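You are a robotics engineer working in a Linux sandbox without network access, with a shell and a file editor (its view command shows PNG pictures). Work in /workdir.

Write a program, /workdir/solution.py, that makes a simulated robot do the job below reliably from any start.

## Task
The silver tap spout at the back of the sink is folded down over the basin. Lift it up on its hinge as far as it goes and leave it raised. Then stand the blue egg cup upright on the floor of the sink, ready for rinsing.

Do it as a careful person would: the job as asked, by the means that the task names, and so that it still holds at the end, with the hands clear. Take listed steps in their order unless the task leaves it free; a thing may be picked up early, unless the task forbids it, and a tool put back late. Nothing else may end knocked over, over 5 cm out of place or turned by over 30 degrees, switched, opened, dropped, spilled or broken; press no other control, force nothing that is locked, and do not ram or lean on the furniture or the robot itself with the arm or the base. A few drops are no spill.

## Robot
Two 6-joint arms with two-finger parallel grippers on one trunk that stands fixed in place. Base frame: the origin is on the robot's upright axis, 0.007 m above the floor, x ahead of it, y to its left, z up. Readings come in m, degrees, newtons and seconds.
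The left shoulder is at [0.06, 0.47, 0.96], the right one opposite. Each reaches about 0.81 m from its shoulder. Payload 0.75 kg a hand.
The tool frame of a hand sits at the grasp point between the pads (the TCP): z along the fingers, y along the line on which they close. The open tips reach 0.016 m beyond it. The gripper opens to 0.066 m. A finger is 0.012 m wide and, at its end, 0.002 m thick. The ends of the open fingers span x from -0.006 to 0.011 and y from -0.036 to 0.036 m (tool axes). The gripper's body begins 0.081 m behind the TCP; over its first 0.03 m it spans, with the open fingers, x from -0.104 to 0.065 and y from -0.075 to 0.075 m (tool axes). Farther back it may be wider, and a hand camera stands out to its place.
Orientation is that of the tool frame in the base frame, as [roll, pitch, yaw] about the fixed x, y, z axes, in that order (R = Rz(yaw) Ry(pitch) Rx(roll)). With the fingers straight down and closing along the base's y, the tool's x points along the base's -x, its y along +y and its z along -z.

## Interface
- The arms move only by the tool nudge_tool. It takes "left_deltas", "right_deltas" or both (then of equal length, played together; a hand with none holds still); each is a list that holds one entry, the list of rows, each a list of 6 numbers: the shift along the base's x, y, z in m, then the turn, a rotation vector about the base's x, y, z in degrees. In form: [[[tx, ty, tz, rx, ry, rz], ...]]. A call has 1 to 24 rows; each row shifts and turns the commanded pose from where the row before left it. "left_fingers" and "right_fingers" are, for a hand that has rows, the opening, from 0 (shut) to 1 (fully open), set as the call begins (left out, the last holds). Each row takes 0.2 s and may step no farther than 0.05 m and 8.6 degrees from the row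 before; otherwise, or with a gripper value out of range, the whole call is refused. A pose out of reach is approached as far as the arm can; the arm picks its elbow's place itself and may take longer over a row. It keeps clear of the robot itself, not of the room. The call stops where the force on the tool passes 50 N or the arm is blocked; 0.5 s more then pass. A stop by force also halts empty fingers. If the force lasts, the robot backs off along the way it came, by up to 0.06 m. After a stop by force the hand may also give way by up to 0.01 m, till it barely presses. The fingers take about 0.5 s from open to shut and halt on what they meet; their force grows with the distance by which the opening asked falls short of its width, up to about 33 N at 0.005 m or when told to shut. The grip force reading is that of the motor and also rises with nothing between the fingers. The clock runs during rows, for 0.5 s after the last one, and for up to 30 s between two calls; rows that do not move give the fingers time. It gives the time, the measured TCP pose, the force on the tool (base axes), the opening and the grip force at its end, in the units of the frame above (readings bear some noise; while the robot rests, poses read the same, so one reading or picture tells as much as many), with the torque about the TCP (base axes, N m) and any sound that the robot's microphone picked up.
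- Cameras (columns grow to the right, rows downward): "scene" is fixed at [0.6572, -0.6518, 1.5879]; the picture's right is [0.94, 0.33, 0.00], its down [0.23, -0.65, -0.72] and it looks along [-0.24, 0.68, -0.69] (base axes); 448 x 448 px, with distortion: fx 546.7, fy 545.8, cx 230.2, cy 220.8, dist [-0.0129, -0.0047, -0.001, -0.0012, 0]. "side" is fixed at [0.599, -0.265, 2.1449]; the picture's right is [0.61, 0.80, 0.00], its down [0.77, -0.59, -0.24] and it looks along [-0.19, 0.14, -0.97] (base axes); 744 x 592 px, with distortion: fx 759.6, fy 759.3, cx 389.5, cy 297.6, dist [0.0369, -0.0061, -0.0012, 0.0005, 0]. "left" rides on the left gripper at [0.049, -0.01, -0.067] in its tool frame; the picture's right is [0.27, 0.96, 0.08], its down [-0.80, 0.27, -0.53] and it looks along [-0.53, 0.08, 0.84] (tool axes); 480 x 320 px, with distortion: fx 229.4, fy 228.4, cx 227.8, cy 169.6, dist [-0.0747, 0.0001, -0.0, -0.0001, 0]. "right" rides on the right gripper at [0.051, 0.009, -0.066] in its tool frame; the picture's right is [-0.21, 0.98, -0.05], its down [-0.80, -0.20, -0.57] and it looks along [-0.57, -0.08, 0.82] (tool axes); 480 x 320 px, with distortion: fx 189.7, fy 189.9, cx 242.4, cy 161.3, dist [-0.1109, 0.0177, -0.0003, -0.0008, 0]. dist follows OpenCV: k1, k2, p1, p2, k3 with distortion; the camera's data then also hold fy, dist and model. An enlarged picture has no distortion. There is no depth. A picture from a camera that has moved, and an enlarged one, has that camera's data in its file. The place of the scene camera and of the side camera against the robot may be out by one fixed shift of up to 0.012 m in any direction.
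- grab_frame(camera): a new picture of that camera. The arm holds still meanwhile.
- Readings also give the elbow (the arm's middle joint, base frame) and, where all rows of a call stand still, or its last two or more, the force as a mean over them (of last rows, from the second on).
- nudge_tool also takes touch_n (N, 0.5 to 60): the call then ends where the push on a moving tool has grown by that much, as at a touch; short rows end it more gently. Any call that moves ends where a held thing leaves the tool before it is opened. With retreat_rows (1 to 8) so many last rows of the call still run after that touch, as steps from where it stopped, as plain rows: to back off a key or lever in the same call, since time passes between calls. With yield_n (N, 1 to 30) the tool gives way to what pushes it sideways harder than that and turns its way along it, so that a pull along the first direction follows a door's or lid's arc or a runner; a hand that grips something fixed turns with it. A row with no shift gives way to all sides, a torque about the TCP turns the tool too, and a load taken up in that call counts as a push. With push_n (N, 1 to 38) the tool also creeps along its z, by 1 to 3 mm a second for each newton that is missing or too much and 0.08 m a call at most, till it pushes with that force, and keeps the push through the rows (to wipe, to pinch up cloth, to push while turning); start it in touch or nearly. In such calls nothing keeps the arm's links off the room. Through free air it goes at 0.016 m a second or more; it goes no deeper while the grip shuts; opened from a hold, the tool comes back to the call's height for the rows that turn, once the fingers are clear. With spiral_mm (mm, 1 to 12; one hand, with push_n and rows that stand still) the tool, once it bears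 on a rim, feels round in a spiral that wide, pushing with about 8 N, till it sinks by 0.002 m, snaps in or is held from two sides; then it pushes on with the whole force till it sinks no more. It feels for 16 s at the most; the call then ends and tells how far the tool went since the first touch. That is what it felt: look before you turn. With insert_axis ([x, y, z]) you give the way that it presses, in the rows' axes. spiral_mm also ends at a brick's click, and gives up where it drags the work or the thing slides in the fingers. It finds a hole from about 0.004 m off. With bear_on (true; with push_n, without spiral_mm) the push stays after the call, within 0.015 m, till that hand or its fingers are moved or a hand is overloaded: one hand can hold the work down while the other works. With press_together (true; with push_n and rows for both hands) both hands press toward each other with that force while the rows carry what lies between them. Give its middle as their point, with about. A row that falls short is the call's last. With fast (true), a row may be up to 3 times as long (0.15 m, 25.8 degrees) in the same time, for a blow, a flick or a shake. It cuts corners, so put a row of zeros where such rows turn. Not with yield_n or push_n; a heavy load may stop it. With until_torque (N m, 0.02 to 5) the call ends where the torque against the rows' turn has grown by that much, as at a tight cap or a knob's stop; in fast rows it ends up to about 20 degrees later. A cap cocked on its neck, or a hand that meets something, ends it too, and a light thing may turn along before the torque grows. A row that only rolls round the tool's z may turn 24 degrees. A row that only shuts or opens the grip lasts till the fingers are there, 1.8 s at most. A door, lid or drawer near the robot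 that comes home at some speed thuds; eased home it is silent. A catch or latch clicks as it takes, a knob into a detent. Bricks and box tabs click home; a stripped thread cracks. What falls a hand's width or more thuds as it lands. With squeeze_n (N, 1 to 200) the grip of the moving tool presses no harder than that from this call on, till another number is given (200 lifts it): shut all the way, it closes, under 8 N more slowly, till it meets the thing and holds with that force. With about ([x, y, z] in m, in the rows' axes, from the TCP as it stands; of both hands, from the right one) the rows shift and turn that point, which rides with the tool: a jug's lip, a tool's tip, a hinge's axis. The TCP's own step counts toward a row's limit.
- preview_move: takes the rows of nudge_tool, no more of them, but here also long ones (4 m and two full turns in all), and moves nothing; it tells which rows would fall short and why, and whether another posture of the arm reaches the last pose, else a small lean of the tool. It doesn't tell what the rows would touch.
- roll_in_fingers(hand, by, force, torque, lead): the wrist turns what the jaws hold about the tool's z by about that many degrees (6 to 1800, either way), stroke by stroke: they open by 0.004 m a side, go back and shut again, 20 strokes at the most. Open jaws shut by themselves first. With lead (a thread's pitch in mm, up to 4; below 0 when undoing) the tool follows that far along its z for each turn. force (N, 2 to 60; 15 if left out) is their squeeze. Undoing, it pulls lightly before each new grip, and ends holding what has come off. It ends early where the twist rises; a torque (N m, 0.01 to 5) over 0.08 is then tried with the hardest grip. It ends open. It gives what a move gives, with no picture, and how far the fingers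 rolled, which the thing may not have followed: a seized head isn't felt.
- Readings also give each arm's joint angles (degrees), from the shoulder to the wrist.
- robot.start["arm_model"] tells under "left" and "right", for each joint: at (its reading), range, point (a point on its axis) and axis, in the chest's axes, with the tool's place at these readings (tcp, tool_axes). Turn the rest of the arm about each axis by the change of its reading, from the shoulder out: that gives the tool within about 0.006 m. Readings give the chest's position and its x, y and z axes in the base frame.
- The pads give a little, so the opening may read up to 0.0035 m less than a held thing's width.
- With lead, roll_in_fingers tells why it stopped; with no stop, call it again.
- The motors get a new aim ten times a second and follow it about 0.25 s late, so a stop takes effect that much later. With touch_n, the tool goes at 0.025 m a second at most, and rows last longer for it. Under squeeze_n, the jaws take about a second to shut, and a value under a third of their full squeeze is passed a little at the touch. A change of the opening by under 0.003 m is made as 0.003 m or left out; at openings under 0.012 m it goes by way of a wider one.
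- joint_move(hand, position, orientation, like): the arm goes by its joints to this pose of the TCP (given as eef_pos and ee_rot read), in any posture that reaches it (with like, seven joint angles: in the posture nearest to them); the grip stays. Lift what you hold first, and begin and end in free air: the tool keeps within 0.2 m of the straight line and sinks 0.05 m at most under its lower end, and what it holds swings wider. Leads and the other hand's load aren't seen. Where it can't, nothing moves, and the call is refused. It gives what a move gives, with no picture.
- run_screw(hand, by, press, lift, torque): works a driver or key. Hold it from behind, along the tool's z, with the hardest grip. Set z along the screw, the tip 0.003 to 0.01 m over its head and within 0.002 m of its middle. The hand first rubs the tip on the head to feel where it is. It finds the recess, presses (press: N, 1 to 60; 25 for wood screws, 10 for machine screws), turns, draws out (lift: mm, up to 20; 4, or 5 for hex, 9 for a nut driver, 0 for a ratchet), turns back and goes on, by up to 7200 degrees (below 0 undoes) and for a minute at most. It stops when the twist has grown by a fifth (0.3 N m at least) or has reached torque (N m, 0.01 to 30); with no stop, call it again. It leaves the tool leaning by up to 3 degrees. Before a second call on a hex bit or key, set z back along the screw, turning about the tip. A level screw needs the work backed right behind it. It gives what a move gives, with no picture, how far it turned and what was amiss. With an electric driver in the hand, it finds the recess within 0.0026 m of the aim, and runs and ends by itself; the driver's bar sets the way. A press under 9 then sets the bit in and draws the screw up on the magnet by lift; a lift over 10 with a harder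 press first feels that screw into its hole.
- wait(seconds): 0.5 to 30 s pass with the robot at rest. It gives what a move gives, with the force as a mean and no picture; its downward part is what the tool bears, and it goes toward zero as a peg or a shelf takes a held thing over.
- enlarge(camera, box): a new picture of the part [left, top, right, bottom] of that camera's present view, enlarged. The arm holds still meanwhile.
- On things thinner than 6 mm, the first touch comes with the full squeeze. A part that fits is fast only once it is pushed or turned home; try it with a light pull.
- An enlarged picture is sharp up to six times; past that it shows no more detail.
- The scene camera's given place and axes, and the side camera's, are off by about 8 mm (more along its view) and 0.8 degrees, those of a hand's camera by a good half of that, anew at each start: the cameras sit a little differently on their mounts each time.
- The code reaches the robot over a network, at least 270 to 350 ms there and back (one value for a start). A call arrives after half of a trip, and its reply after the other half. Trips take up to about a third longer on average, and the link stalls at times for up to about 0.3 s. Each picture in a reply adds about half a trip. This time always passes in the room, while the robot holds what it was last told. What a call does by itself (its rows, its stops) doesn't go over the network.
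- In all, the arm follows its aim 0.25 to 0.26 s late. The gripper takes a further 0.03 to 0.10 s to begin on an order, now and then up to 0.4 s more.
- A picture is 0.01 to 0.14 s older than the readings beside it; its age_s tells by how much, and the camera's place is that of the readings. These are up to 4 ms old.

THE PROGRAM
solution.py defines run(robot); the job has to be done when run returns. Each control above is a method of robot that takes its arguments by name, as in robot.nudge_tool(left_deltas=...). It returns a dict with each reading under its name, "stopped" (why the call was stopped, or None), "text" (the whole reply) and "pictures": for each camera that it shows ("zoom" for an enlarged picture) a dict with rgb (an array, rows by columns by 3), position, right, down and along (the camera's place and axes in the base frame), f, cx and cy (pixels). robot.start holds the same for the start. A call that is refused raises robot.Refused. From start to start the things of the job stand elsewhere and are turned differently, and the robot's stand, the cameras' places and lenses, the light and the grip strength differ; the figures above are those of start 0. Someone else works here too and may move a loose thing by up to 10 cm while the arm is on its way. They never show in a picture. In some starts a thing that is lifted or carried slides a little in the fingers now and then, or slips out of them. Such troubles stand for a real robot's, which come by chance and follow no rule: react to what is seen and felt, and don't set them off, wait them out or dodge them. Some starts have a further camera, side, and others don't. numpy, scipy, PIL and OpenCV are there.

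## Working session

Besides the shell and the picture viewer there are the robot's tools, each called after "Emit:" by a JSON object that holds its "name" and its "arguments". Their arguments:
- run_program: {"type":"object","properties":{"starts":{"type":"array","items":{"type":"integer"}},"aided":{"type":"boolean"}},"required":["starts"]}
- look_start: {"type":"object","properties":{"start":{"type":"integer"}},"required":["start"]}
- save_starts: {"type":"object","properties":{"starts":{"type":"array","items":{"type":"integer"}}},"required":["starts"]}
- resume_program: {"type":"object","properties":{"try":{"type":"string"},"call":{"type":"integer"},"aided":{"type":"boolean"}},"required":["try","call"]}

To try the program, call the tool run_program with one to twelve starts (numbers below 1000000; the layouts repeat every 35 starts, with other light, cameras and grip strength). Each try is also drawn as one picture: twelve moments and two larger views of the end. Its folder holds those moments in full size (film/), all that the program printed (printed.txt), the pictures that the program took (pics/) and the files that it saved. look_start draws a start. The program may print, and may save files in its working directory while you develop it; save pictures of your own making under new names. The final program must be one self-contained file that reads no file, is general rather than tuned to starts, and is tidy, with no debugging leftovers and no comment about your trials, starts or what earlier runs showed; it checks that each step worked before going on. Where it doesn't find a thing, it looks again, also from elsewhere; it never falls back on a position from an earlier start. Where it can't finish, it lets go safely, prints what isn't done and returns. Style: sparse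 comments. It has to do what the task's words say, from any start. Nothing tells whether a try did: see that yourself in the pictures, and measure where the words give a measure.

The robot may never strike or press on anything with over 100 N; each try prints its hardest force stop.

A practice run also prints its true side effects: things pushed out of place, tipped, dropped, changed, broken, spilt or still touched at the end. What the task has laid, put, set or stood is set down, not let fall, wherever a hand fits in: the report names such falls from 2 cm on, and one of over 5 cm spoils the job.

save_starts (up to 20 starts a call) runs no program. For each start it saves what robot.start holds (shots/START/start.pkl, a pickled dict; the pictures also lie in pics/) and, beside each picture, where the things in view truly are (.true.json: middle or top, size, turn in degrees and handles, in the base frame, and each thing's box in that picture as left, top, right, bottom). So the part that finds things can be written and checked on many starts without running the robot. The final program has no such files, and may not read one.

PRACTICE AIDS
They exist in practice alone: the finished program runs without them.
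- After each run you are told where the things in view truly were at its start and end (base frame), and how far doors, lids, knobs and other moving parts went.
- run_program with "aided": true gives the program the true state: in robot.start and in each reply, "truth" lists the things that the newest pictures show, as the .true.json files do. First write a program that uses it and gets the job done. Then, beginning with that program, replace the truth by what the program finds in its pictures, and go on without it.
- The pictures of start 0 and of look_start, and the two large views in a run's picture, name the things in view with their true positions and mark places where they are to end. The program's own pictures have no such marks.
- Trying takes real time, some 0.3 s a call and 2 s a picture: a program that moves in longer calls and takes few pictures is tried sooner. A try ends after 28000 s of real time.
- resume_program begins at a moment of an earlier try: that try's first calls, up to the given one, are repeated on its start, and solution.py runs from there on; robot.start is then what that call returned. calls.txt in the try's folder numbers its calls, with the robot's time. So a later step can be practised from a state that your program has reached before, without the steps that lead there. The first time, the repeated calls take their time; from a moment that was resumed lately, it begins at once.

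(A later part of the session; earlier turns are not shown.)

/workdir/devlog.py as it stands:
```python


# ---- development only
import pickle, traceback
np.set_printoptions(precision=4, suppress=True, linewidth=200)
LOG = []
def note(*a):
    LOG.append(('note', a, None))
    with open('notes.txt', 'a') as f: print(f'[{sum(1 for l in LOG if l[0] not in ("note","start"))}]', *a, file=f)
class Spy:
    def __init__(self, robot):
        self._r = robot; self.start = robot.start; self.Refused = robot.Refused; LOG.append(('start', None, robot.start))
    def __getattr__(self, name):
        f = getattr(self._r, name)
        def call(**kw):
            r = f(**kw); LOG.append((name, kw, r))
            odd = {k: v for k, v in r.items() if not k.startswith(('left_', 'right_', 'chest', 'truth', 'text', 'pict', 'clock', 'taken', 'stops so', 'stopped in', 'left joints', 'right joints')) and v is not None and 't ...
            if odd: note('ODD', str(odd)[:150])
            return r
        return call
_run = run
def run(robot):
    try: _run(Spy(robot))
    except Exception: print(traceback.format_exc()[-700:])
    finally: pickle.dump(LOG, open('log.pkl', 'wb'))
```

```bash
cd /workdir && cat build.sh && cat src/a_geom.py src/b_view.py src/c_sink.py
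```

```text
#!/bin/sh
# build.sh dev [extra.py] | build.sh final
cd /workdir
if [ "$1" = final ]; then cat src/*.py | grep -v '#DEV' > solution.py; else cat src/*.py $2 devlog.py > solution.py; fi
python3 -m py_compile solution.py && wc -l solution.py
"""Raise the folding tap spout, then stand the egg cup on the floor of the sink."""
import copy
import itertools
import re

import cv2
import numpy as np
from scipy.sparse.csgraph import dijkstra
from scipy.spatial.transform import Rotation

DEG = np.pi / 180
X, Y, Z = np.eye(3)
inv, norm = np.linalg.inv, np.linalg.norm


def unit(v):
    return v / np.maximum(np.linalg.norm(v, axis=-1, keepdims=True), 1e-12)


def turn(rotvec):
    return Rotation.from_rotvec(rotvec).as_matrix()


def about(axis, angle):
    cross = np.cross(np.eye(3), axis)
    angle = np.asarray(angle, float)[..., None, None]
    return np.eye(3) + np.sin(angle) * cross + (1 - np.cos(angle)) * (cross @ cross)


def turn_between(start, end):
    return Rotation.from_matrix(end[:3, :3] @ start[:3, :3].T).as_rotvec()


def pose(position=(0, 0, 0), axes=np.eye(3)):
    position = np.asarray(position, float)
    T = np.zeros(np.broadcast_shapes(position.shape[:-1], axes.shape[:-2]) + (4, 4))
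    T[..., :3, :3], T[..., :3, 3], T[..., 3, 3] = axes, position, 1
    return T


def twist(x):
    return pose(x[..., :3], turn(x[..., 3:6]))


def shifted(T, by):
    return pose(by) @ T


def apart(a, b):
    return norm((a - b)[..., :3, 3], axis=-1)


def between(start, end, count):
    share = np.arange(1, count + 1)[:, None] / count
    return pose(start[:3, 3] + share * (end - start)[:3, 3], turn(share * turn_between(start, end)) @ start[:3, :3])


def apply(T, points):
    return np.asarray(points) @ T[:3, :3].T + T[:3, 3]


def grid(*axes):
    return np.stack(np.meshgrid(*axes, indexing="ij"), -1).reshape(-1, len(axes))


# ---------------------------------------------------------------- pictures

class View:
    """A picture, its lens, and the camera's pose T in some frame."""

    def __init__(self, picture):
        self.rgb = np.asarray(picture["rgb"])
        self.size = np.array(self.rgb.shape[1::-1])
        axes = np.column_stack([picture[k] for k in ("right", "down", "along")])
        self.T = pose(picture["position"], Rotation.from_matrix(axes).as_matrix())
        self.focal = np.array([picture["f"], picture.get("fy", picture["f"])])
        self.centre = np.array([picture["cx"], picture["cy"]])
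        self.dist = np.asarray(picture.get("dist", np.zeros(5)), float)
        smooth = cv2.GaussianBlur(self.rgb.astype(np.float32), (0, 0), 0.6)
        self.shade = np.log(smooth.mean(2) + 12)
        self.clear = np.ones(self.shade.shape, bool)
        red, green, blue = cv2.split(smooth)
        cast = np.float32(np.clip(np.median(((blue + 5) / (red + 5))[red >= np.median(red)]), 0.6, 1.4))
        self.blueness = np.maximum(blue / cast - 1.7 * red, -70)
        self.blue = (blue / cast > 1.5 * red + 6) & (blue / cast > 1.15 * green)

    def at(self, T):
        other = copy.copy(self)
        other.T = T
        return other

    def distort(self, xy):
        k1, k2, p1, p2, k3 = self.dist
        x, y = xy[..., 0], xy[..., 1]
        r2 = np.minimum(x * x + y * y, 3.0)
        k = 1 + r2 * (k1 + r2 * (k2 + r2 * k3))
        return np.stack([x * k + 2 * p1 * x * y + p2 * (r2 + 2 * x * x),
                         y * k + 2 * p2 * x * y + p1 * (r2 + 2 * y * y)], -1)

    def pixels(self, local):
        xy = np.clip(local[..., :2] / np.maximum(local[..., 2:], 1e-4), -9, 9)
        return self.distort(xy) * self.focal + self.centre

    def project(self, points):
        return self.pixels((np.asarray(points) - self.T[:3, 3]) @ self.T[:3, :3])

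    def ray(self, uv):
        seen = (np.asarray(uv, float) - self.centre) / self.focal
        xy = seen
        for _ in range(20):
            xy = xy + seen - self.distort(xy)
        return unit(np.concatenate([xy, np.ones_like(xy[..., :1])], -1)) @ self.T[:3, :3].T

    def inside(self, uv, margin=3):
        return np.all((uv > margin) & (uv < self.size - 1 - margin), -1)

    def scale(self, points):
        return self.focal[0] / norm(points - self.T[:3, 3], axis=-1)


def lookup(image, uv):
    ij = np.clip(np.rint(uv).astype(int), 0, np.array(image.shape[1::-1]) - 1)
    return image[ij[..., 1], ij[..., 0]]


def normals(view, points, tangents):
    uv = view.project(points)
    along = unit(view.project(points + 1e-4 * tangents) - uv)
    return uv, along[:, ::-1] * [1, -1]


def profiles(image, uv, normal, offsets):
    line = uv[:, None] + normal[:, None] * offsets[..., None]
    side = normal[:, None, ::-1] * [1.5, -1.5]
    if not len(uv):
        return line[..., 0]
    return sum(cv2.remap(image, (line + k * side).astype(np.float32), None, cv2.INTER_CUBIC,
                         borderMode=cv2.BORDER_REPLICATE) for k in (-1, 0, 1)) / 3


def best_offset(response, offsets, least):
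    best = response.argmax(1)
    return offsets[best], (response.max(1) > least) & (best > 0) & (best < len(offsets) - 1)


def find_steps(image, uv, normal, reach, least):
    """Where the image rises most steeply along each normal."""
    s = np.arange(-reach, reach + 0.01, 0.25)
    return best_offset(profiles(image, uv, normal, s + 1) - profiles(image, uv, normal, s - 1), s, least)


def find_dark_lines(image, uv, normal, reach, width):
    s = np.arange(-reach, reach + 0.01, 0.25)
    flank = width[:, None] / 2 + 1.3
    a, mid, b = (profiles(image, uv, normal, s + k * flank) for k in (-1, 0, 1))
    depth = np.minimum(a, b) - mid
    return best_offset(np.where(depth > 0.05, (a + b) / 2 - mid + 0.3 * depth, 0), s, 0.1)


def fit_edges(match, x, sigma, reaches, prior=None):
    """Robust fit of parameters to edges. match(x, reach) gives a function of x: the misses in pixels."""
    prior = x if prior is None else prior
    misses = np.zeros(0)
    for reach in reaches:
        miss = match(x, reach)
        misses = miss(x)
        if len(misses) < 4:
            break
        J = np.column_stack([(miss(x + 1e-3 * s * e) - misses) / (1e-3 * s)
                             for s, e in zip(sigma, np.eye(len(x)))])
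        step = np.zeros(len(x))
        for scale in reach * np.array([0.6, 0.4, 0.25, 0.2, 0.2, 0.2]):
            weight = 2 / (1 + ((misses + J @ step) / scale) ** 2) ** 2
            information = J.T @ (J * weight[:, None]) + np.diag(sigma ** -2.0)
            step = -np.linalg.solve(information, J.T @ (weight * misses) + (x - prior) / sigma ** 2)
        x, misses = x + step, misses + J @ step
    return x, int((np.abs(misses) < 0.7).sum())


def segment(a, b, count):
    a, b = np.array(a, float), np.array(b, float)
    return a + np.outer((np.arange(count) + 0.5) / count, b - a), np.tile(unit(b - a), (count, 1))


def arc(centre, radius, start, end, count):
    a = start + (end - start) * (np.arange(count) + 0.5) / count
    out = np.column_stack([np.cos(a), np.sin(a), 0 * a])
    return centre + radius * out, np.cross(Z, out)


def join(parts):
    return tuple(np.concatenate(p) for p in zip(*parts))


def rounded_box(x0, x1, y0, y1, r, z):
    corners = np.array([[x1 - r, y1 - r, z], [x0 + r, y1 - r, z], [x0 + r, y0 + r, z], [x1 - r, y0 + r, z]])
    parts = []
    for k, out in enumerate((Y, -X, -Y, X)):
        parts.append(arc(corners[k], r, k * np.pi / 2, (k + 1) * np.pi / 2, 6))
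        parts.append(segment(corners[k] + r * out, corners[(k + 1) % 4] + r * out, 28))
    return join(parts)


# ---------------------------------------------------------------- the sink unit
# Its frame: origin in the middle of the basin's floor, x to the back, y to the left.

COUNTER_Z = 0.116
DRAIN = np.array([0.011, -0.005, 0.0])
SINK_SEAL = rounded_box(-0.1783, 0.1783, -0.2125, 0.2047, 0.0365, 0.120)
HOB_SEAL = rounded_box(-0.180, 0.180, 0.2816, 0.7603, 0.0326, 0.1203)
PLUG_RING = arc(DRAIN, 0.0202, 0, 2 * np.pi, 20)
LINES, LINE_TANGENTS = join([SINK_SEAL, HOB_SEAL, PLUG_RING])
LINE_WIDTHS = np.repeat([0.004, 0.003, 0.001], [len(p[0]) for p in (SINK_SEAL, HOB_SEAL, PLUG_RING)])
LINE_FACES = np.cross(LINE_TANGENTS, Z) * (LINES[:, 2:] > 0) + 1.1 * Z


def line_nearness(view, spread):
    """For eight directions of the normal: how near each pixel is to a thin dark line."""
    rows, columns = np.indices(view.shade.shape, np.float32)
    maps = []
    for a in np.arange(8) * np.pi / 8:
        flanks = [cv2.remap(view.shade, columns + float(k * np.cos(a)), rows + float(k * np.sin(a)),
                            cv2.INTER_LINEAR, borderMode=cv2.BORDER_REPLICATE) for k in (-2.5, 2.5)]
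        tip = np.rint(4 * np.array([-np.sin(a), np.cos(a)])).astype(int)
        kernel = cv2.line(np.zeros((9, 9), np.float32), (4 - tip).tolist(), (4 + tip).tolist(), 1)
        dark = (np.minimum(*flanks) - view.shade > 0.08).astype(np.float32)
        off_line = cv2.filter2D(dark, -1, kernel / kernel.sum()) < 0.75
        distance = cv2.distanceTransform(off_line.astype(np.uint8), cv2.DIST_L2, 3)
        maps.append(np.exp(-0.5 * (np.minimum(distance, 99) / spread) ** 2))
    return np.stack(maps, -1)


def line_scores(view, cameras):
    """For each candidate pose of the camera: how well the seals fall on dark lines."""
    near = line_nearness(view, 5) * view.clear[..., None]
    points, tangents = LINES[::3], LINE_TANGENTS[::3]
    scores = []
    for T in np.array_split(cameras, len(cameras) // 2000 + 1):
        local = (points - T[:, None, :3, 3]) @ T[:, :3, :3]
        uv = view.pixels(local)
        d = view.pixels(local + 1e-3 * tangents @ T[:, :3, :3]) - uv
        way = np.rint(np.arctan2(d[..., 0], -d[..., 1]) * 8 / np.pi).astype(int) % 8
        ij = np.clip(np.rint(uv).astype(int), 0, view.size - 1)
        scores.append((near[ij[..., 1], ij[..., 0], way] * view.inside(uv)).sum(1))
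    return np.concatenate(scores)


def fit_seals(views, cameras, guesses, prior, sigma):
    """The x for which cameras(x), a pose for each view, lays the seals on their lines; and how many points agree."""
    def match(x, reach):
        found = []
        for view, T in zip(views, cameras(x)):
            uv, normal = normals(view.at(T), LINES, LINE_TANGENTS)
            ok = view.inside(uv) & lookup(view.clear, uv) & (((T[:3, 3] - LINES) * LINE_FACES).sum(1) > 0)
            points, uv, normal = LINES[ok], uv[ok], normal[ok]
            offset, ok = find_dark_lines(view.shade, uv, normal, reach, LINE_WIDTHS[ok] * view.at(T).scale(points))
            found.append((view, points[ok], (uv + normal * offset[:, None])[ok], normal[ok]))
        return lambda x: np.concatenate([((view.at(T).project(points) - uv) * normal).sum(1)
                                         for (view, points, uv, normal), T in zip(found, cameras(x))])

    order = np.argsort(-sum(line_scores(view, T) for view, T in zip(views, cameras(guesses))))
    fits = [fit_edges(match, x, sigma, (10, 7, 4, 3, 2, 2), prior) for x in guesses[order[[0, 1, 3, 7, 15, 31]]]]
    return max(fits, key=lambda fit: fit[1])


def find_sink(view):
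    """From a fixed camera: the sink's x, y, z and yaw in the base frame, and the view in the sink's frame."""
    def cameras(x):
        return [inv(pose(x[..., :3], about(Z, x[..., 3]))) @ view.T @ twist(x[..., 4:])]

    places = grid(np.arange(0.35, 0.76, 0.015), np.arange(-0.6, 0.31, 0.015), [0.755], np.arange(-15, 16, 2.5) * DEG)
    guesses = np.pad(places, ((0, 0), (0, 6)))
    sigma = np.r_[1, 1, 0.02, 1, np.repeat([0.006, 0.5 * DEG], 3)]
    x, agree = fit_seals([view], cameras, guesses, guesses.mean(0), sigma)
    return (x[:4], view.at(cameras(x)[0])) if agree > 70 else None


# ---------------------------------------------------------------- the fingers, as the hand's camera sees them

def finger_edges():
    points, tangents = join([segment([-0.0191, 0.0377, -0.035], [-0.0014, 0.033, 0.0154], 14),
                             segment([0.0001, 0.033, 0.0154], [0.0068, 0.033, 0.0154], 7),
                             segment([0.0083, 0.0348, 0.0154], [0.0144, 0.0481, -0.015], 14),
                             segment([-0.0094, 0.0380, -0.035], [0.0023, 0.0348, -0.0021], 10),
                             segment([0.0023, 0.0348, -0.0021], [0.0052, 0.0368, -0.020], 7)])
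    mirror = np.array([1, -1, 1])
    return join([(points, tangents), (points * mirror, -tangents * mirror)])


def fit_mount(views, mount):
    """The camera's pose on the tool, from pictures of the open fingers; None if they don't show."""
    points, tangents = finger_edges()
    uv, normal = normals(views[0].at(mount), points, tangents)
    sigma = np.array([0.003, 0.003, 0.006, 0.005, 0.005, 0.005])
    shifts = grid(*[np.linspace(-3.5 * s, 3.5 * s, 21) for s in sigma[:3]])
    local = apply(inv(mount), points) - shifts[:, None]
    score = -0.01 * ((shifts / sigma[:3]) ** 2).sum(1)
    for view in views:
        soft = cv2.GaussianBlur(view.shade, (0, 0), 1.5)
        slope = np.stack(np.gradient(soft)[::-1], -1)
        slope /= norm(slope, axis=-1, keepdims=True) + 0.03
        score += ((lookup(slope, view.pixels(local)) * normal).sum(-1).clip(0) ** 3).sum(1) / len(views)

    def match(x, reach):
        found = []
        for view in views:
            uv, normal = normals(view.at(mount @ twist(x)), points, tangents)
            offset, ok = find_steps(np.exp(view.shade / 2), uv, normal, reach, 0.5)
            ok &= view.inside(uv)
            found.append((view, ok, (uv + normal * offset[:, None])[ok], normal[ok]))
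        return lambda x: np.concatenate([((view.at(mount @ twist(x)).project(points[ok]) - uv) * normal).sum(1)
                                         for view, ok, uv, normal in found])

    x, agree = fit_edges(match, np.r_[shifts[score.argmax()], 0, 0, 0], sigma, (4, 3, 2, 2), np.zeros(6))
    return mount @ twist(x) if agree > 0.45 * len(points) * len(views) else None


def clear_of_fingers(view, mount, opening):
    outline = np.array([[-0.003, -0.001, 0.017], [0.010, -0.001, 0.017], [0.010, 0.003, 0.017],
                        [0.016, 0.016, -0.015], [0.024, 0.040, -0.045], [-0.030, 0.045, -0.070],
                        [-0.034, 0.006, -0.075], [0.020, 0.006, -0.060]])
    dense = np.concatenate([np.linspace(a, b, 6) for a, b in itertools.combinations(outline, 2)])
    covered = np.zeros(view.shade.shape, np.uint8)
    for side in (1, -1):
        uv = view.at(mount).project((dense + opening / 2 * Y) * [1, side, 1])
        cv2.fillConvexPoly(covered, cv2.convexHull(np.rint(uv).astype(np.int32)), 1)
    return cv2.dilate(covered, np.ones((5, 5), np.uint8)) == 0
```

```bash
cd /workdir && cat src/d_room.py src/e_cup.py src/f_arm.py
```

```text
# ---------------------------------------------------------------- the furniture and the spout

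HINGE = np.array([0.217, -0.0314, 0.141])
SPOUT_LENGTH, SPOUT_TRAVEL = 0.155, 52 * DEG
COUNTER_FRONT, COUNTER_BACK, COUNTER_END = -0.218, 0.285, -0.28
BASIN_WALL = np.array([[-1, 0], [0.012, 0], [0.034, 0.018], [0.053, 0.10], [0.072, 0.122], [3, 0.122]])
CHAIN_END = np.array([0.13, -0.08, 0.0])
BOXES = np.array([[[-0.220, -1.2, 0.0], [-0.196, -0.28, 1.5]],        # locker door
                  [[-0.252, -0.34, 0.22], [-0.22, -0.30, 0.30]],      # its latch
                  [[-0.055, 0.285, 0.0], [0.150, 0.745, 0.152]],      # pan support
                  [[0.190, -0.13, 0.0], [0.245, 0.16, 0.168]],        # tap body and valve
                  [[0.100, 0.100, 0.17], [0.225, 0.166, 0.245]],      # hand shower
                  [[0.000, -0.02, 0.0], [0.022, 0.005, 0.024]],       # ring of the plug
                  [[0.285, -1.2, 0.0], [1.0, 1.5, 1.5]]])             # back wall


def off_basin_floor(points):
    q = np.abs(points[..., :2] - [0, -0.004]) - [0.090, 0.113]
    return norm(np.maximum(q, 0), axis=-1) + np.minimum(q.max(-1), 0)


def distance_to_segment(points, a, b):
    t = np.clip((points - a) @ (b - a) / ((b - a) @ (b - a)), 0, 1)
    return norm(points - a - t[..., None] * (b - a), axis=-1)


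def distance_to_furniture(points):
    section = np.stack([off_basin_floor(points), points[..., 2]], -1)
    nearest = np.min([distance_to_segment(section, a, b) for a, b in zip(BASIN_WALL, BASIN_WALL[1:])], 0)
    nearest *= np.sign(section[..., 1] - np.interp(section[..., 0], *BASIN_WALL.T))
    for low, high in BOXES:
        q = np.maximum(low - points, points - high)
        nearest = np.minimum(nearest, norm(np.maximum(q, 0), axis=-1) + np.minimum(q.max(-1), 0))
    return nearest


def along_spout(angle, distance):
    return HINGE + np.multiply.outer(distance, [-np.cos(angle), 0, np.sin(angle)])


def spout_outline(angle, eye):
    distance = np.linspace(0.05, SPOUT_LENGTH, 18)
    middles, radii = along_spout(angle, distance), np.interp(distance, [0.03, SPOUT_LENGTH], [0.015, 0.011])
    axis, sight = along_spout(angle, 1.0) - HINGE, unit(middles[-1] - eye)
    across = unit(np.cross(axis, sight))
    a = np.linspace(0.15, np.pi - 0.15, 10)
    out = np.outer(np.cos(a), across) + np.outer(np.sin(a), np.cross(sight, across))
    flanks = [(middles + side * np.outer(radii, across), np.tile(axis, (len(radii), 1))) for side in (1, -1)]
    return join(flanks + [(middles[-1] + radii[-1] * out, np.cross(sight, out))])


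def spout_scores(view, angles):
    slope = np.stack(np.gradient(cv2.GaussianBlur(view.shade, (0, 0), 0.8))[::-1], -1)
    slope /= norm(slope, axis=-1, keepdims=True) + 0.015
    scores = []
    for angle in angles:
        uv, normal = normals(view, *spout_outline(angle, view.T[:3, 3]))
        play = np.linspace(-1, 1, 5)[:, None, None] * (0.5 + 0.0015 * view.scale(HINGE)) * normal
        edge = ((lookup(slope, uv + play) * normal).sum(-1) ** 6).max(0)
        scores.append(np.where(view.inside(uv) & lookup(view.clear, uv), edge, 0.1).mean())
    return np.array(scores)


def find_spout(views):
    """How far the spout is raised; None if no angle stands out."""
    angles = np.arange(-4, 60) * DEG
    scores = sum(spout_scores(view, angles) for view in views)
    best = angles[scores.argmax()]
    return best if scores.max() > scores[np.abs(angles - best) > 8 * DEG].max() + 0.06 else None


# ---------------------------------------------------------------- the egg cup
# Its frame: origin on the axis at half height, z toward the mouth. Shapes are in radii and heights.

def rings(*radius_height):
    return np.concatenate([arc((h - 0.5) * Z, r, 0, 2 * np.pi, 40)[0] for r, h in radius_height])


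BOWL = rings((0.53, 0.46), (0.66, 0.49), (0.80, 0.53), (0.89, 0.59), (0.925, 0.66), (1.0, 0.985), (0.98, 1.0))
FOOT = rings((0.80, 0.0), (0.835, 0.02), (0.825, 0.05), (0.47, 0.19))
STEM = rings((0.43, 0.19), (0.405, 0.46))
MOUTH = rings((0.94, 0.995))


class Cup:
    def __init__(self, T, radius=0.025, height=0.062):
        self.T, self.radius, self.height = T, radius, height
        self.centre, self.axis = T[:3, 3], T[:3, 2]
        self.lean = np.arccos(np.clip(self.axis[2], -1, 1))

    def at(self, T):
        return Cup(T, self.radius, self.height)

    def points(self, shape=np.vstack([BOWL, FOOT])):
        return apply(self.T, shape * [self.radius, self.radius, self.height])

    def bottom(self):
        return self.points()[:, 2].min()

    def parts(self, view):
        shows_mouth = (view.T[:3, 3] - self.centre) @ self.axis > self.height / 2
        return (FOOT, STEM, BOWL, MOUTH)[:3 + int(shows_mouth)]

    def draw(self, view):
        """The pixels that should be blue."""
        image = np.zeros(view.shade.shape, np.uint8)
        for part in self.parts(view):
            uv = np.rint(view.project(self.points(part)).clip(-2000, 2000) * 16).astype(np.int32)
            cv2.fillConvexPoly(image, cv2.convexHull(uv), int(part is not MOUTH), shift=4)
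        return image > 0

    def outline(self, view):
        """Where the blue ends: points in the cup's own units, their pixels, and normals toward the blue."""
        chords = []
        for part in self.parts(view):
            uv = view.project(self.points(part)).astype(np.float32)
            hull = part[cv2.convexHull(uv, clockwise=part is not MOUTH, returnPoints=False)[:, 0]]
            chords += [segment(a, b, 1 + int(20 * abs(b - a)[2])) for a, b in zip(hull, np.roll(hull, -1, 0))]
        own, along = join(chords)
        uv, normal = normals(view, self.points(own), self.points(own + along) - self.points(own))
        drawn, inner, outer = self.draw(view), uv + 1.5 * normal, uv - 2 * normal
        keep = lookup(drawn & view.clear, inner) & lookup(~drawn & view.clear, outer) & view.inside(uv)
        return own[keep], uv[keep], normal[keep]

    def overlap(self, view):
        """How well the blue at and around the cup's place matches its shape, from 0 to 1."""
        drawn = self.draw(view) & view.clear
        left, top, width, height = cv2.boundingRect(drawn.astype(np.uint8))
        pad = max(width, height) // 4
        window = np.s_[max(top - pad, 0):top + height + pad, max(left - pad, 0):left + width + pad]
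        drawn, blue = drawn[window], (view.blue & view.clear)[window]
        least = 0.7 * self.radius * self.height * view.scale(self.centre) ** 2 / 2
        return (drawn & blue).sum() / max((drawn | blue).sum(), least)


def fit_cup(views, cup, shift, lean, size=1e-4):
    """Fits the cup's outline to the pictures; shift, lean and size tell how far each may be off."""
    def changed(x):
        return Cup(pose(cup.centre + x[:3], turn(x[3:6]) @ cup.T[:3, :3]), cup.radius + x[6], cup.height + x[7])

    def match(x, reach):
        found = []
        for view in views:
            own, uv, normal = changed(x).outline(view)
            offset, ok = find_steps(view.blueness, uv, normal, reach, 5)
            found.append((view, own[ok], (uv + normal * offset[:, None])[ok], normal[ok]))
        return lambda x: np.concatenate([((view.project(changed(x).points(own)) - uv) * normal).sum(1)
                                         for view, own, uv, normal in found])

    sigma = np.r_[np.ones(3) * shift, np.ones(3) * lean, size * cup.radius, size * cup.height]
    far = np.clip(0.007 * max(view.scale(cup.centre) for view in views), 3, 16)
    return changed(fit_edges(match, np.zeros(8), sigma, np.r_[far, np.geomspace(far, 2.5, 6)])[0])


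def blue_blobs(view):
    mask = cv2.morphologyEx((view.blue & view.clear).astype(np.uint8), cv2.MORPH_OPEN, np.ones((3, 3), np.uint8))
    labels = cv2.connectedComponents(cv2.dilate(mask, np.ones((7, 7), np.uint8)))[1] * mask
    areas = np.bincount(labels.ravel())[1:]
    return [labels == k + 1 for k in np.argsort(-areas)[:8] if areas[k] > 25]


def middle(mask):
    m = cv2.moments(mask.view(np.uint8), True)
    return np.array([m["m10"], m["m01"]]) / max(m["m00"], 1)


def onto_blob(view, cup, blob, level):
    """Shifts the cup till it covers the blob: at its present height if level, else as far off as its size tells."""
    eye = view.T[:3, 3]
    way, distance = view.ray(middle(blob)), norm(cup.centre - eye)
    for _ in range(3):
        if level:
            distance = (cup.centre[2] - eye[2]) / min(way[2], -0.05)
        cup = cup.at(pose(eye + distance * way, cup.T[:3, :3]))
        drawn = cup.draw(view) & view.clear
        if not drawn.any():
            break
        way = unit(way + view.ray(middle(blob)) - view.ray(middle(drawn)))
        distance *= np.clip(np.sqrt(0.9 * drawn.sum() / blob.sum()), 0.7, 1.4)
    return cup


def ground_under(point):
    return 0.0 if off_basin_floor(point) < 0.05 else COUNTER_Z


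def on_worktop(point):
    return COUNTER_FRONT - 0.02 < point[0] < COUNTER_BACK and COUNTER_END < point[1] < 0.5


RESTING = [np.eye(3), about(Y, np.pi), *(about(Z, np.arange(16) * np.pi / 8) @ about(Y, 86 * DEG))]


def search_cup(view, model):
    """The cup at rest anywhere on the worktop or in the basin: its overlap and the cup, or 0 and None."""
    guesses = []
    for blob, ground in itertools.product(blue_blobs(view), (0.0, COUNTER_Z)):
        place = onto_blob(view, model.at(pose((ground + 0.03) * Z)), blob, True).centre
        area = blob.sum() / view.scale(place) ** 2
        at_rim = place + (view.T[:3, 3] - place) * max(COUNTER_Z - place[2], 0) / (view.T[2, 3] - place[2])
        if on_worktop(place) and ground_under(place) == ground_under(at_rim) == ground and 2e-4 < area < 8e-3:
            for axes in RESTING:
                resting = model.at(pose((ground - model.at(pose(axes=axes)).bottom()) * Z, axes))
                guesses.append(onto_blob(view, resting, blob, True))
    guesses.sort(key=lambda cup: -cup.overlap(view))
    standing = [cup for cup in guesses[3:] if cup.lean < DEG][:1]
    fits = [fit_cup([view], cup, [0.01, 0.01, 0.001], [0.003, 0.003, 0.3], 0.03) for cup in guesses[:3] + standing]
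    return max([(0.0, None)] + [(cup.overlap(view), cup) for cup in fits], key=lambda found: found[0])


def track_cup(view, cup, lean):
    """The cup in a close view, lying about as it did; None if it doesn't show like that."""
    guesses = [cup] + [onto_blob(view, cup, blob, False) for blob in blue_blobs(view)[:3]]
    guesses.sort(key=lambda guess: -guess.overlap(view))
    best = max((fit_cup([view], guess, 0.02, lean) for guess in guesses[:2]), key=lambda fit: fit.overlap(view))
    return best if best.overlap(view) > 0.6 else None


# ---------------------------------------------------------------- the arms

UPPER_ARM, UPPER_BEND, FOREARM, HAND_LENGTH, FULL_OPENING = 0.30585, 0.19595, 0.30, 0.1998, 0.066
TOOL_ON_WRIST = turn(Y * np.pi / 2)
TUCKED = np.array([-42, 113, 0, 109]) * DEG
JOINT_LAG = np.array([[-0.1, -1.4, -0.9, -0.2, -0.2, -0.2], [0.25, 0.4, -0.2, 0.2, 0.3, 0.2]]) * DEG
FINGER_BALLS = np.array([[0.003, 0.035, 0.010, 0.007], [0.001, 0.040, -0.006, 0.012], [0, 0.045, -0.026, 0.019],
                         [-0.002, 0.052, -0.055, 0.027], [-0.002, 0.049, -0.088, 0.030],
                         [0.053, 0.012, -0.072, 0.018]])
HAND_BALLS = np.vstack([FINGER_BALLS, FINGER_BALLS * [1, -1, 1, 1], [-0.080, 0, -0.115, 0.036],
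                        [-0.040, 0, -0.115, 0.025], [0, 0, -0.125, 0.040], [0, 0, -0.165, 0.035]])
ARM_RADII = np.r_[np.full(6, 0.04), 0.05, 0.062, 0.065, np.full(5, 0.045)]


class Stuck(Exception):
    """The job can't go on."""


def tool_axes(heading, tilt):
    """Fingers down, then tilted toward the heading; they close on a level line."""
    return about(Z, heading) @ about(Y, np.pi - np.asarray(tilt))


def backed(T, by):
    return T @ pose(-by * Z)


class Linkage:
    def __init__(self, shoulder):
        self.shoulder = shoulder

    def elbow(self, q):
        return self.shoulder + about(Z, q[..., 0]) @ about(Y, q[..., 1] + UPPER_BEND) @ Z * UPPER_ARM

    def forearm(self, q):
        return about(Z, q[..., 0]) @ about(Y, q[..., 1] + q[..., 2] - np.pi / 2)

    def tool(self, q):
        forearm = self.forearm(q)
        axes = forearm @ about(X, q[..., 3]) @ about(Y, q[..., 4]) @ about(X, q[..., 5]) @ TOOL_ON_WRIST
        return pose(self.elbow(q) + FOREARM * forearm @ X + HAND_LENGTH * axes @ Z, axes)

    def wrist(self, T):
        return T[..., :3, 3] - HAND_LENGTH * T[..., :3, 2]

    def bearing(self, points):
        way = points - self.shoulder
        return np.arctan2(way[..., 1], way[..., 0])

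    def joints(self, T):
        x, y, z = np.moveaxis(self.wrist(T) - self.shoulder, -1, 0)
        span = np.clip(np.sqrt(x * x + y * y + z * z), 0.05, UPPER_ARM + FOREARM - 1e-6)
        rise = np.arccos((UPPER_ARM ** 2 + span ** 2 - FOREARM ** 2) / (2 * UPPER_ARM * span))
        fold = np.arccos((span ** 2 - UPPER_ARM ** 2 - FOREARM ** 2) / (2 * UPPER_ARM * FOREARM))
        q = np.stack([np.arctan2(y, x), np.arctan2(np.hypot(x, y), z) - rise - UPPER_BEND, fold + UPPER_BEND], -1)
        W = np.swapaxes(self.forearm(q), -1, -2) @ T[..., :3, :3] @ TOOL_ON_WRIST.T
        return np.concatenate([q, np.stack([np.arctan2(W[..., 1, 0], -W[..., 2, 0]),
                                            np.arccos(np.clip(W[..., 0, 0], -1, 1)),
                                            np.arctan2(W[..., 0, 1], W[..., 0, 2])], -1)], -1)

    def ease(self, T):
        """1 or more well within reach and joint ranges, 0 at their edge or at a straight wrist."""
        q, reach = self.joints(T) / DEG, self.wrist(T) - self.shoulder
        return np.min([(0.600 - norm(reach, axis=-1)) / 0.025, (norm(reach[..., :2], axis=-1) - 0.07) / 0.04,
                       (66 - q[..., 1]) / 8, (160 - q[..., 2]) / 8, (q[..., 4] - 10) / 16, (124 - q[..., 4]) / 6,
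                       (168 - np.abs(q[..., 3])) / 20, (168 - np.abs(q[..., 5])) / 20], 0)

    def balls(self, T, load=()):
        """Centres and radii of balls that cover the open hand, its load and the arm."""
        hand = np.vstack([HAND_BALLS, *load])
        on_hand = hand[:, :3] @ np.swapaxes(T[..., :3, :3], -1, -2) + T[..., None, :3, 3]
        elbow = self.elbow(self.joints(T))
        links = [np.linspace(self.wrist(T), elbow, 9, axis=-2), np.linspace(self.shoulder, elbow, 5, False, axis=-2)]
        return np.concatenate([on_hand, *links], -2), np.r_[hand[:, 3], ARM_RADII]


class Arm(Linkage):
    """An arm in the sink's frame. Its joints stand at their readings plus offset; aim is what they were told."""

    def __init__(self, robot, side, sink):
        self.robot, self.side, self.reply = robot, side, robot.start
        self.as_read = Linkage(np.add(self.reply["chest position"], self.reply["arm_model"][side]["point"][1]))
        super().__init__((self.as_read.shoulder - sink[:3]) @ about(Z, sink[3]))
        self.offset = np.r_[-sink[3], np.zeros(5)]
        self.aim, self.lag, self.calibrated = self.readings, JOINT_LAG.copy(), False
        view = View(self.reply["pictures"][side])
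        self.mount = inv(self.as_read.tool(self.readings)) @ view.T
        self.last_view = self.placed(view)

    def read(self, name):
        return np.array(self.reply[f"{self.side}_{name}"])

    @property
    def readings(self):
        axes = Rotation.from_euler("xyz", self.read("ee_rot"), degrees=True).as_matrix()
        return self.as_read.joints(pose(self.read("eef_pos"), axes))

    @property
    def now(self):
        return self.tool(self.readings + self.offset)

    def placed(self, view):
        view.clear = clear_of_fingers(view, self.mount, self.read("grip_width"))
        return view.at(self.now @ self.mount)

    def look(self):
        self.last_view = self.placed(View(self.robot.grab_frame(camera=self.side)["pictures"][self.side]))
        return self.last_view

    def calibrate(self, views, readings):
        """Fits the camera's mount, the shoulder's place and the joints' offsets to views of the sink."""
        mount = fit_mount(views, self.mount)
        if mount is None:
            return
        for view in views:
            view.clear = clear_of_fingers(view, mount, FULL_OPENING)

        def cameras(x):
            return [Linkage(x[..., :3]).tool(q + x[..., 3:9]) @ pose(axes=turn(x[..., 9:])) @ mount for q in readings]

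        prior = np.r_[self.shoulder, self.offset, 0, 0, 0]
        sigma = np.r_[0.01, 0.01, 0.008, np.array([0.9, 0.6, 0.7, 2, 1.5, 1.7, 0.2, 0.2, 0.2]) * DEG]
        guesses = prior + 1.2 * sigma * np.random.default_rng(0).normal(size=(8000, len(prior)))
        x, agree = fit_seals(views, cameras, guesses, prior, sigma)
        note('calib', agree, len(views), (x - prior)[:3] * 1e3, ((x - prior)[3:] / DEG).round(1))  #DEV
        if agree > 30 * len(views):
            self.shoulder, self.offset, self.mount = x[:3], x[3:9], pose(axes=turn(x[9:])) @ mount
            self.calibrated = True

    def command(self, aims, rest=0, **options):
        """Runs through commanded joint angles; False if the robot ended that early."""
        poses, steps = self.as_read.tool(np.array([self.aim, *aims])), []
        for a, b in zip(poses, poses[1:]):
            row = np.r_[(b - a)[:3, 3], turn_between(a, b) / DEG]
            count = int(max(norm(row[:3]) / 0.045, norm(row[3:]) / 8)) + 1
            steps += [(row / count).tolist()] * count
        steps += [[0.0] * 6] * rest
        for first in range(0, len(steps), 24):
            self.reply = self.robot.nudge_tool(**{f"{self.side}_deltas": [steps[first:first + 24]]}, **options)
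            short = [text for key, text in self.reply.items() if key.startswith(f"{self.side} hand")]
            row = re.search(r"row (\d+)", str(short))
            if self.reply["stopped"]:
                self.aim, self.lag = self.readings, JOINT_LAG.copy()
                return False
            if row:
                T = poses[0]
                for step in np.array(steps[:first + int(row[1])]):
                    T = pose(T[:3, 3] + step[:3], turn(step[3:] * DEG) @ T[:3, :3])
                self.aim = self.as_read.joints(T)
                return False
        self.aim = [self.aim, *aims][-1]
        return True

    def follow(self, path):
        """Moves through free air. Each joint is led by the lag that it last showed in that direction."""
        before = self.readings
        lead, way, aims = self.aim - before, np.full(6, -1), []
        for q in self.joints(np.array(path)) - self.offset:
            moves = np.abs(q - before) > 0.1 * DEG
            way = np.where(moves, q > before, way)
            lead, before = np.where(moves, self.lag[way, range(6)], lead), np.where(moves, q, before)
            aims.append(q + lead)
        if not self.command(aims, rest=1):
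            return False
        for j in np.flatnonzero(way >= 0):
            usual = JOINT_LAG[way[j], j]
            self.lag[way[j], j] = np.clip((self.aim - self.readings)[j], usual - 3.5 * DEG, usual + 3.5 * DEG)
        note('   move', self.side[0], len(aims), self.now[:3, 3], 'err', ((self.now - path[-1])[:3, 3] * 1e3).round(1), (turn_between(path[-1], self.now) / DEG).round(1), 'q', (self.readings / DEG).round(), 'lag', ((self.aim - self.readings) / DEG).round(1))  #DEV
        return True

    def straight(self, goal, step=0.01):
        return self.follow(between(self.now, goal, int(apart(self.now, goal) / step) + 1))

    def settle(self, goal, within):
        for _ in range(5):
            if not within < apart(self.now, goal) < 0.035 or not self.follow([goal]):
                break
        return apart(self.now, goal) < within + 0.004

    def push(self, shift, rows=1):
        """Shifts the commanded pose, whether the hand can follow or not."""
        T = self.as_read.tool(self.aim)
        turned = about(Z, -self.offset[0]) @ shift
        return self.command(self.as_read.joints(between(T, shifted(T, turned), rows)))

    def grip(self, squeeze):
        """Shuts the fingers with that force, or opens them at 0, and gives the opening."""
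        self.command([], 2, squeeze_n=squeeze or 200, **{f"{self.side}_fingers": 0.0 if squeeze else 1.0})
        for _ in range(4):
            before = self.read("grip_width")
            self.command([], 1)
            if abs(self.read("grip_width") - before) < 0.0005:
                break
        return self.read("grip_width")
```

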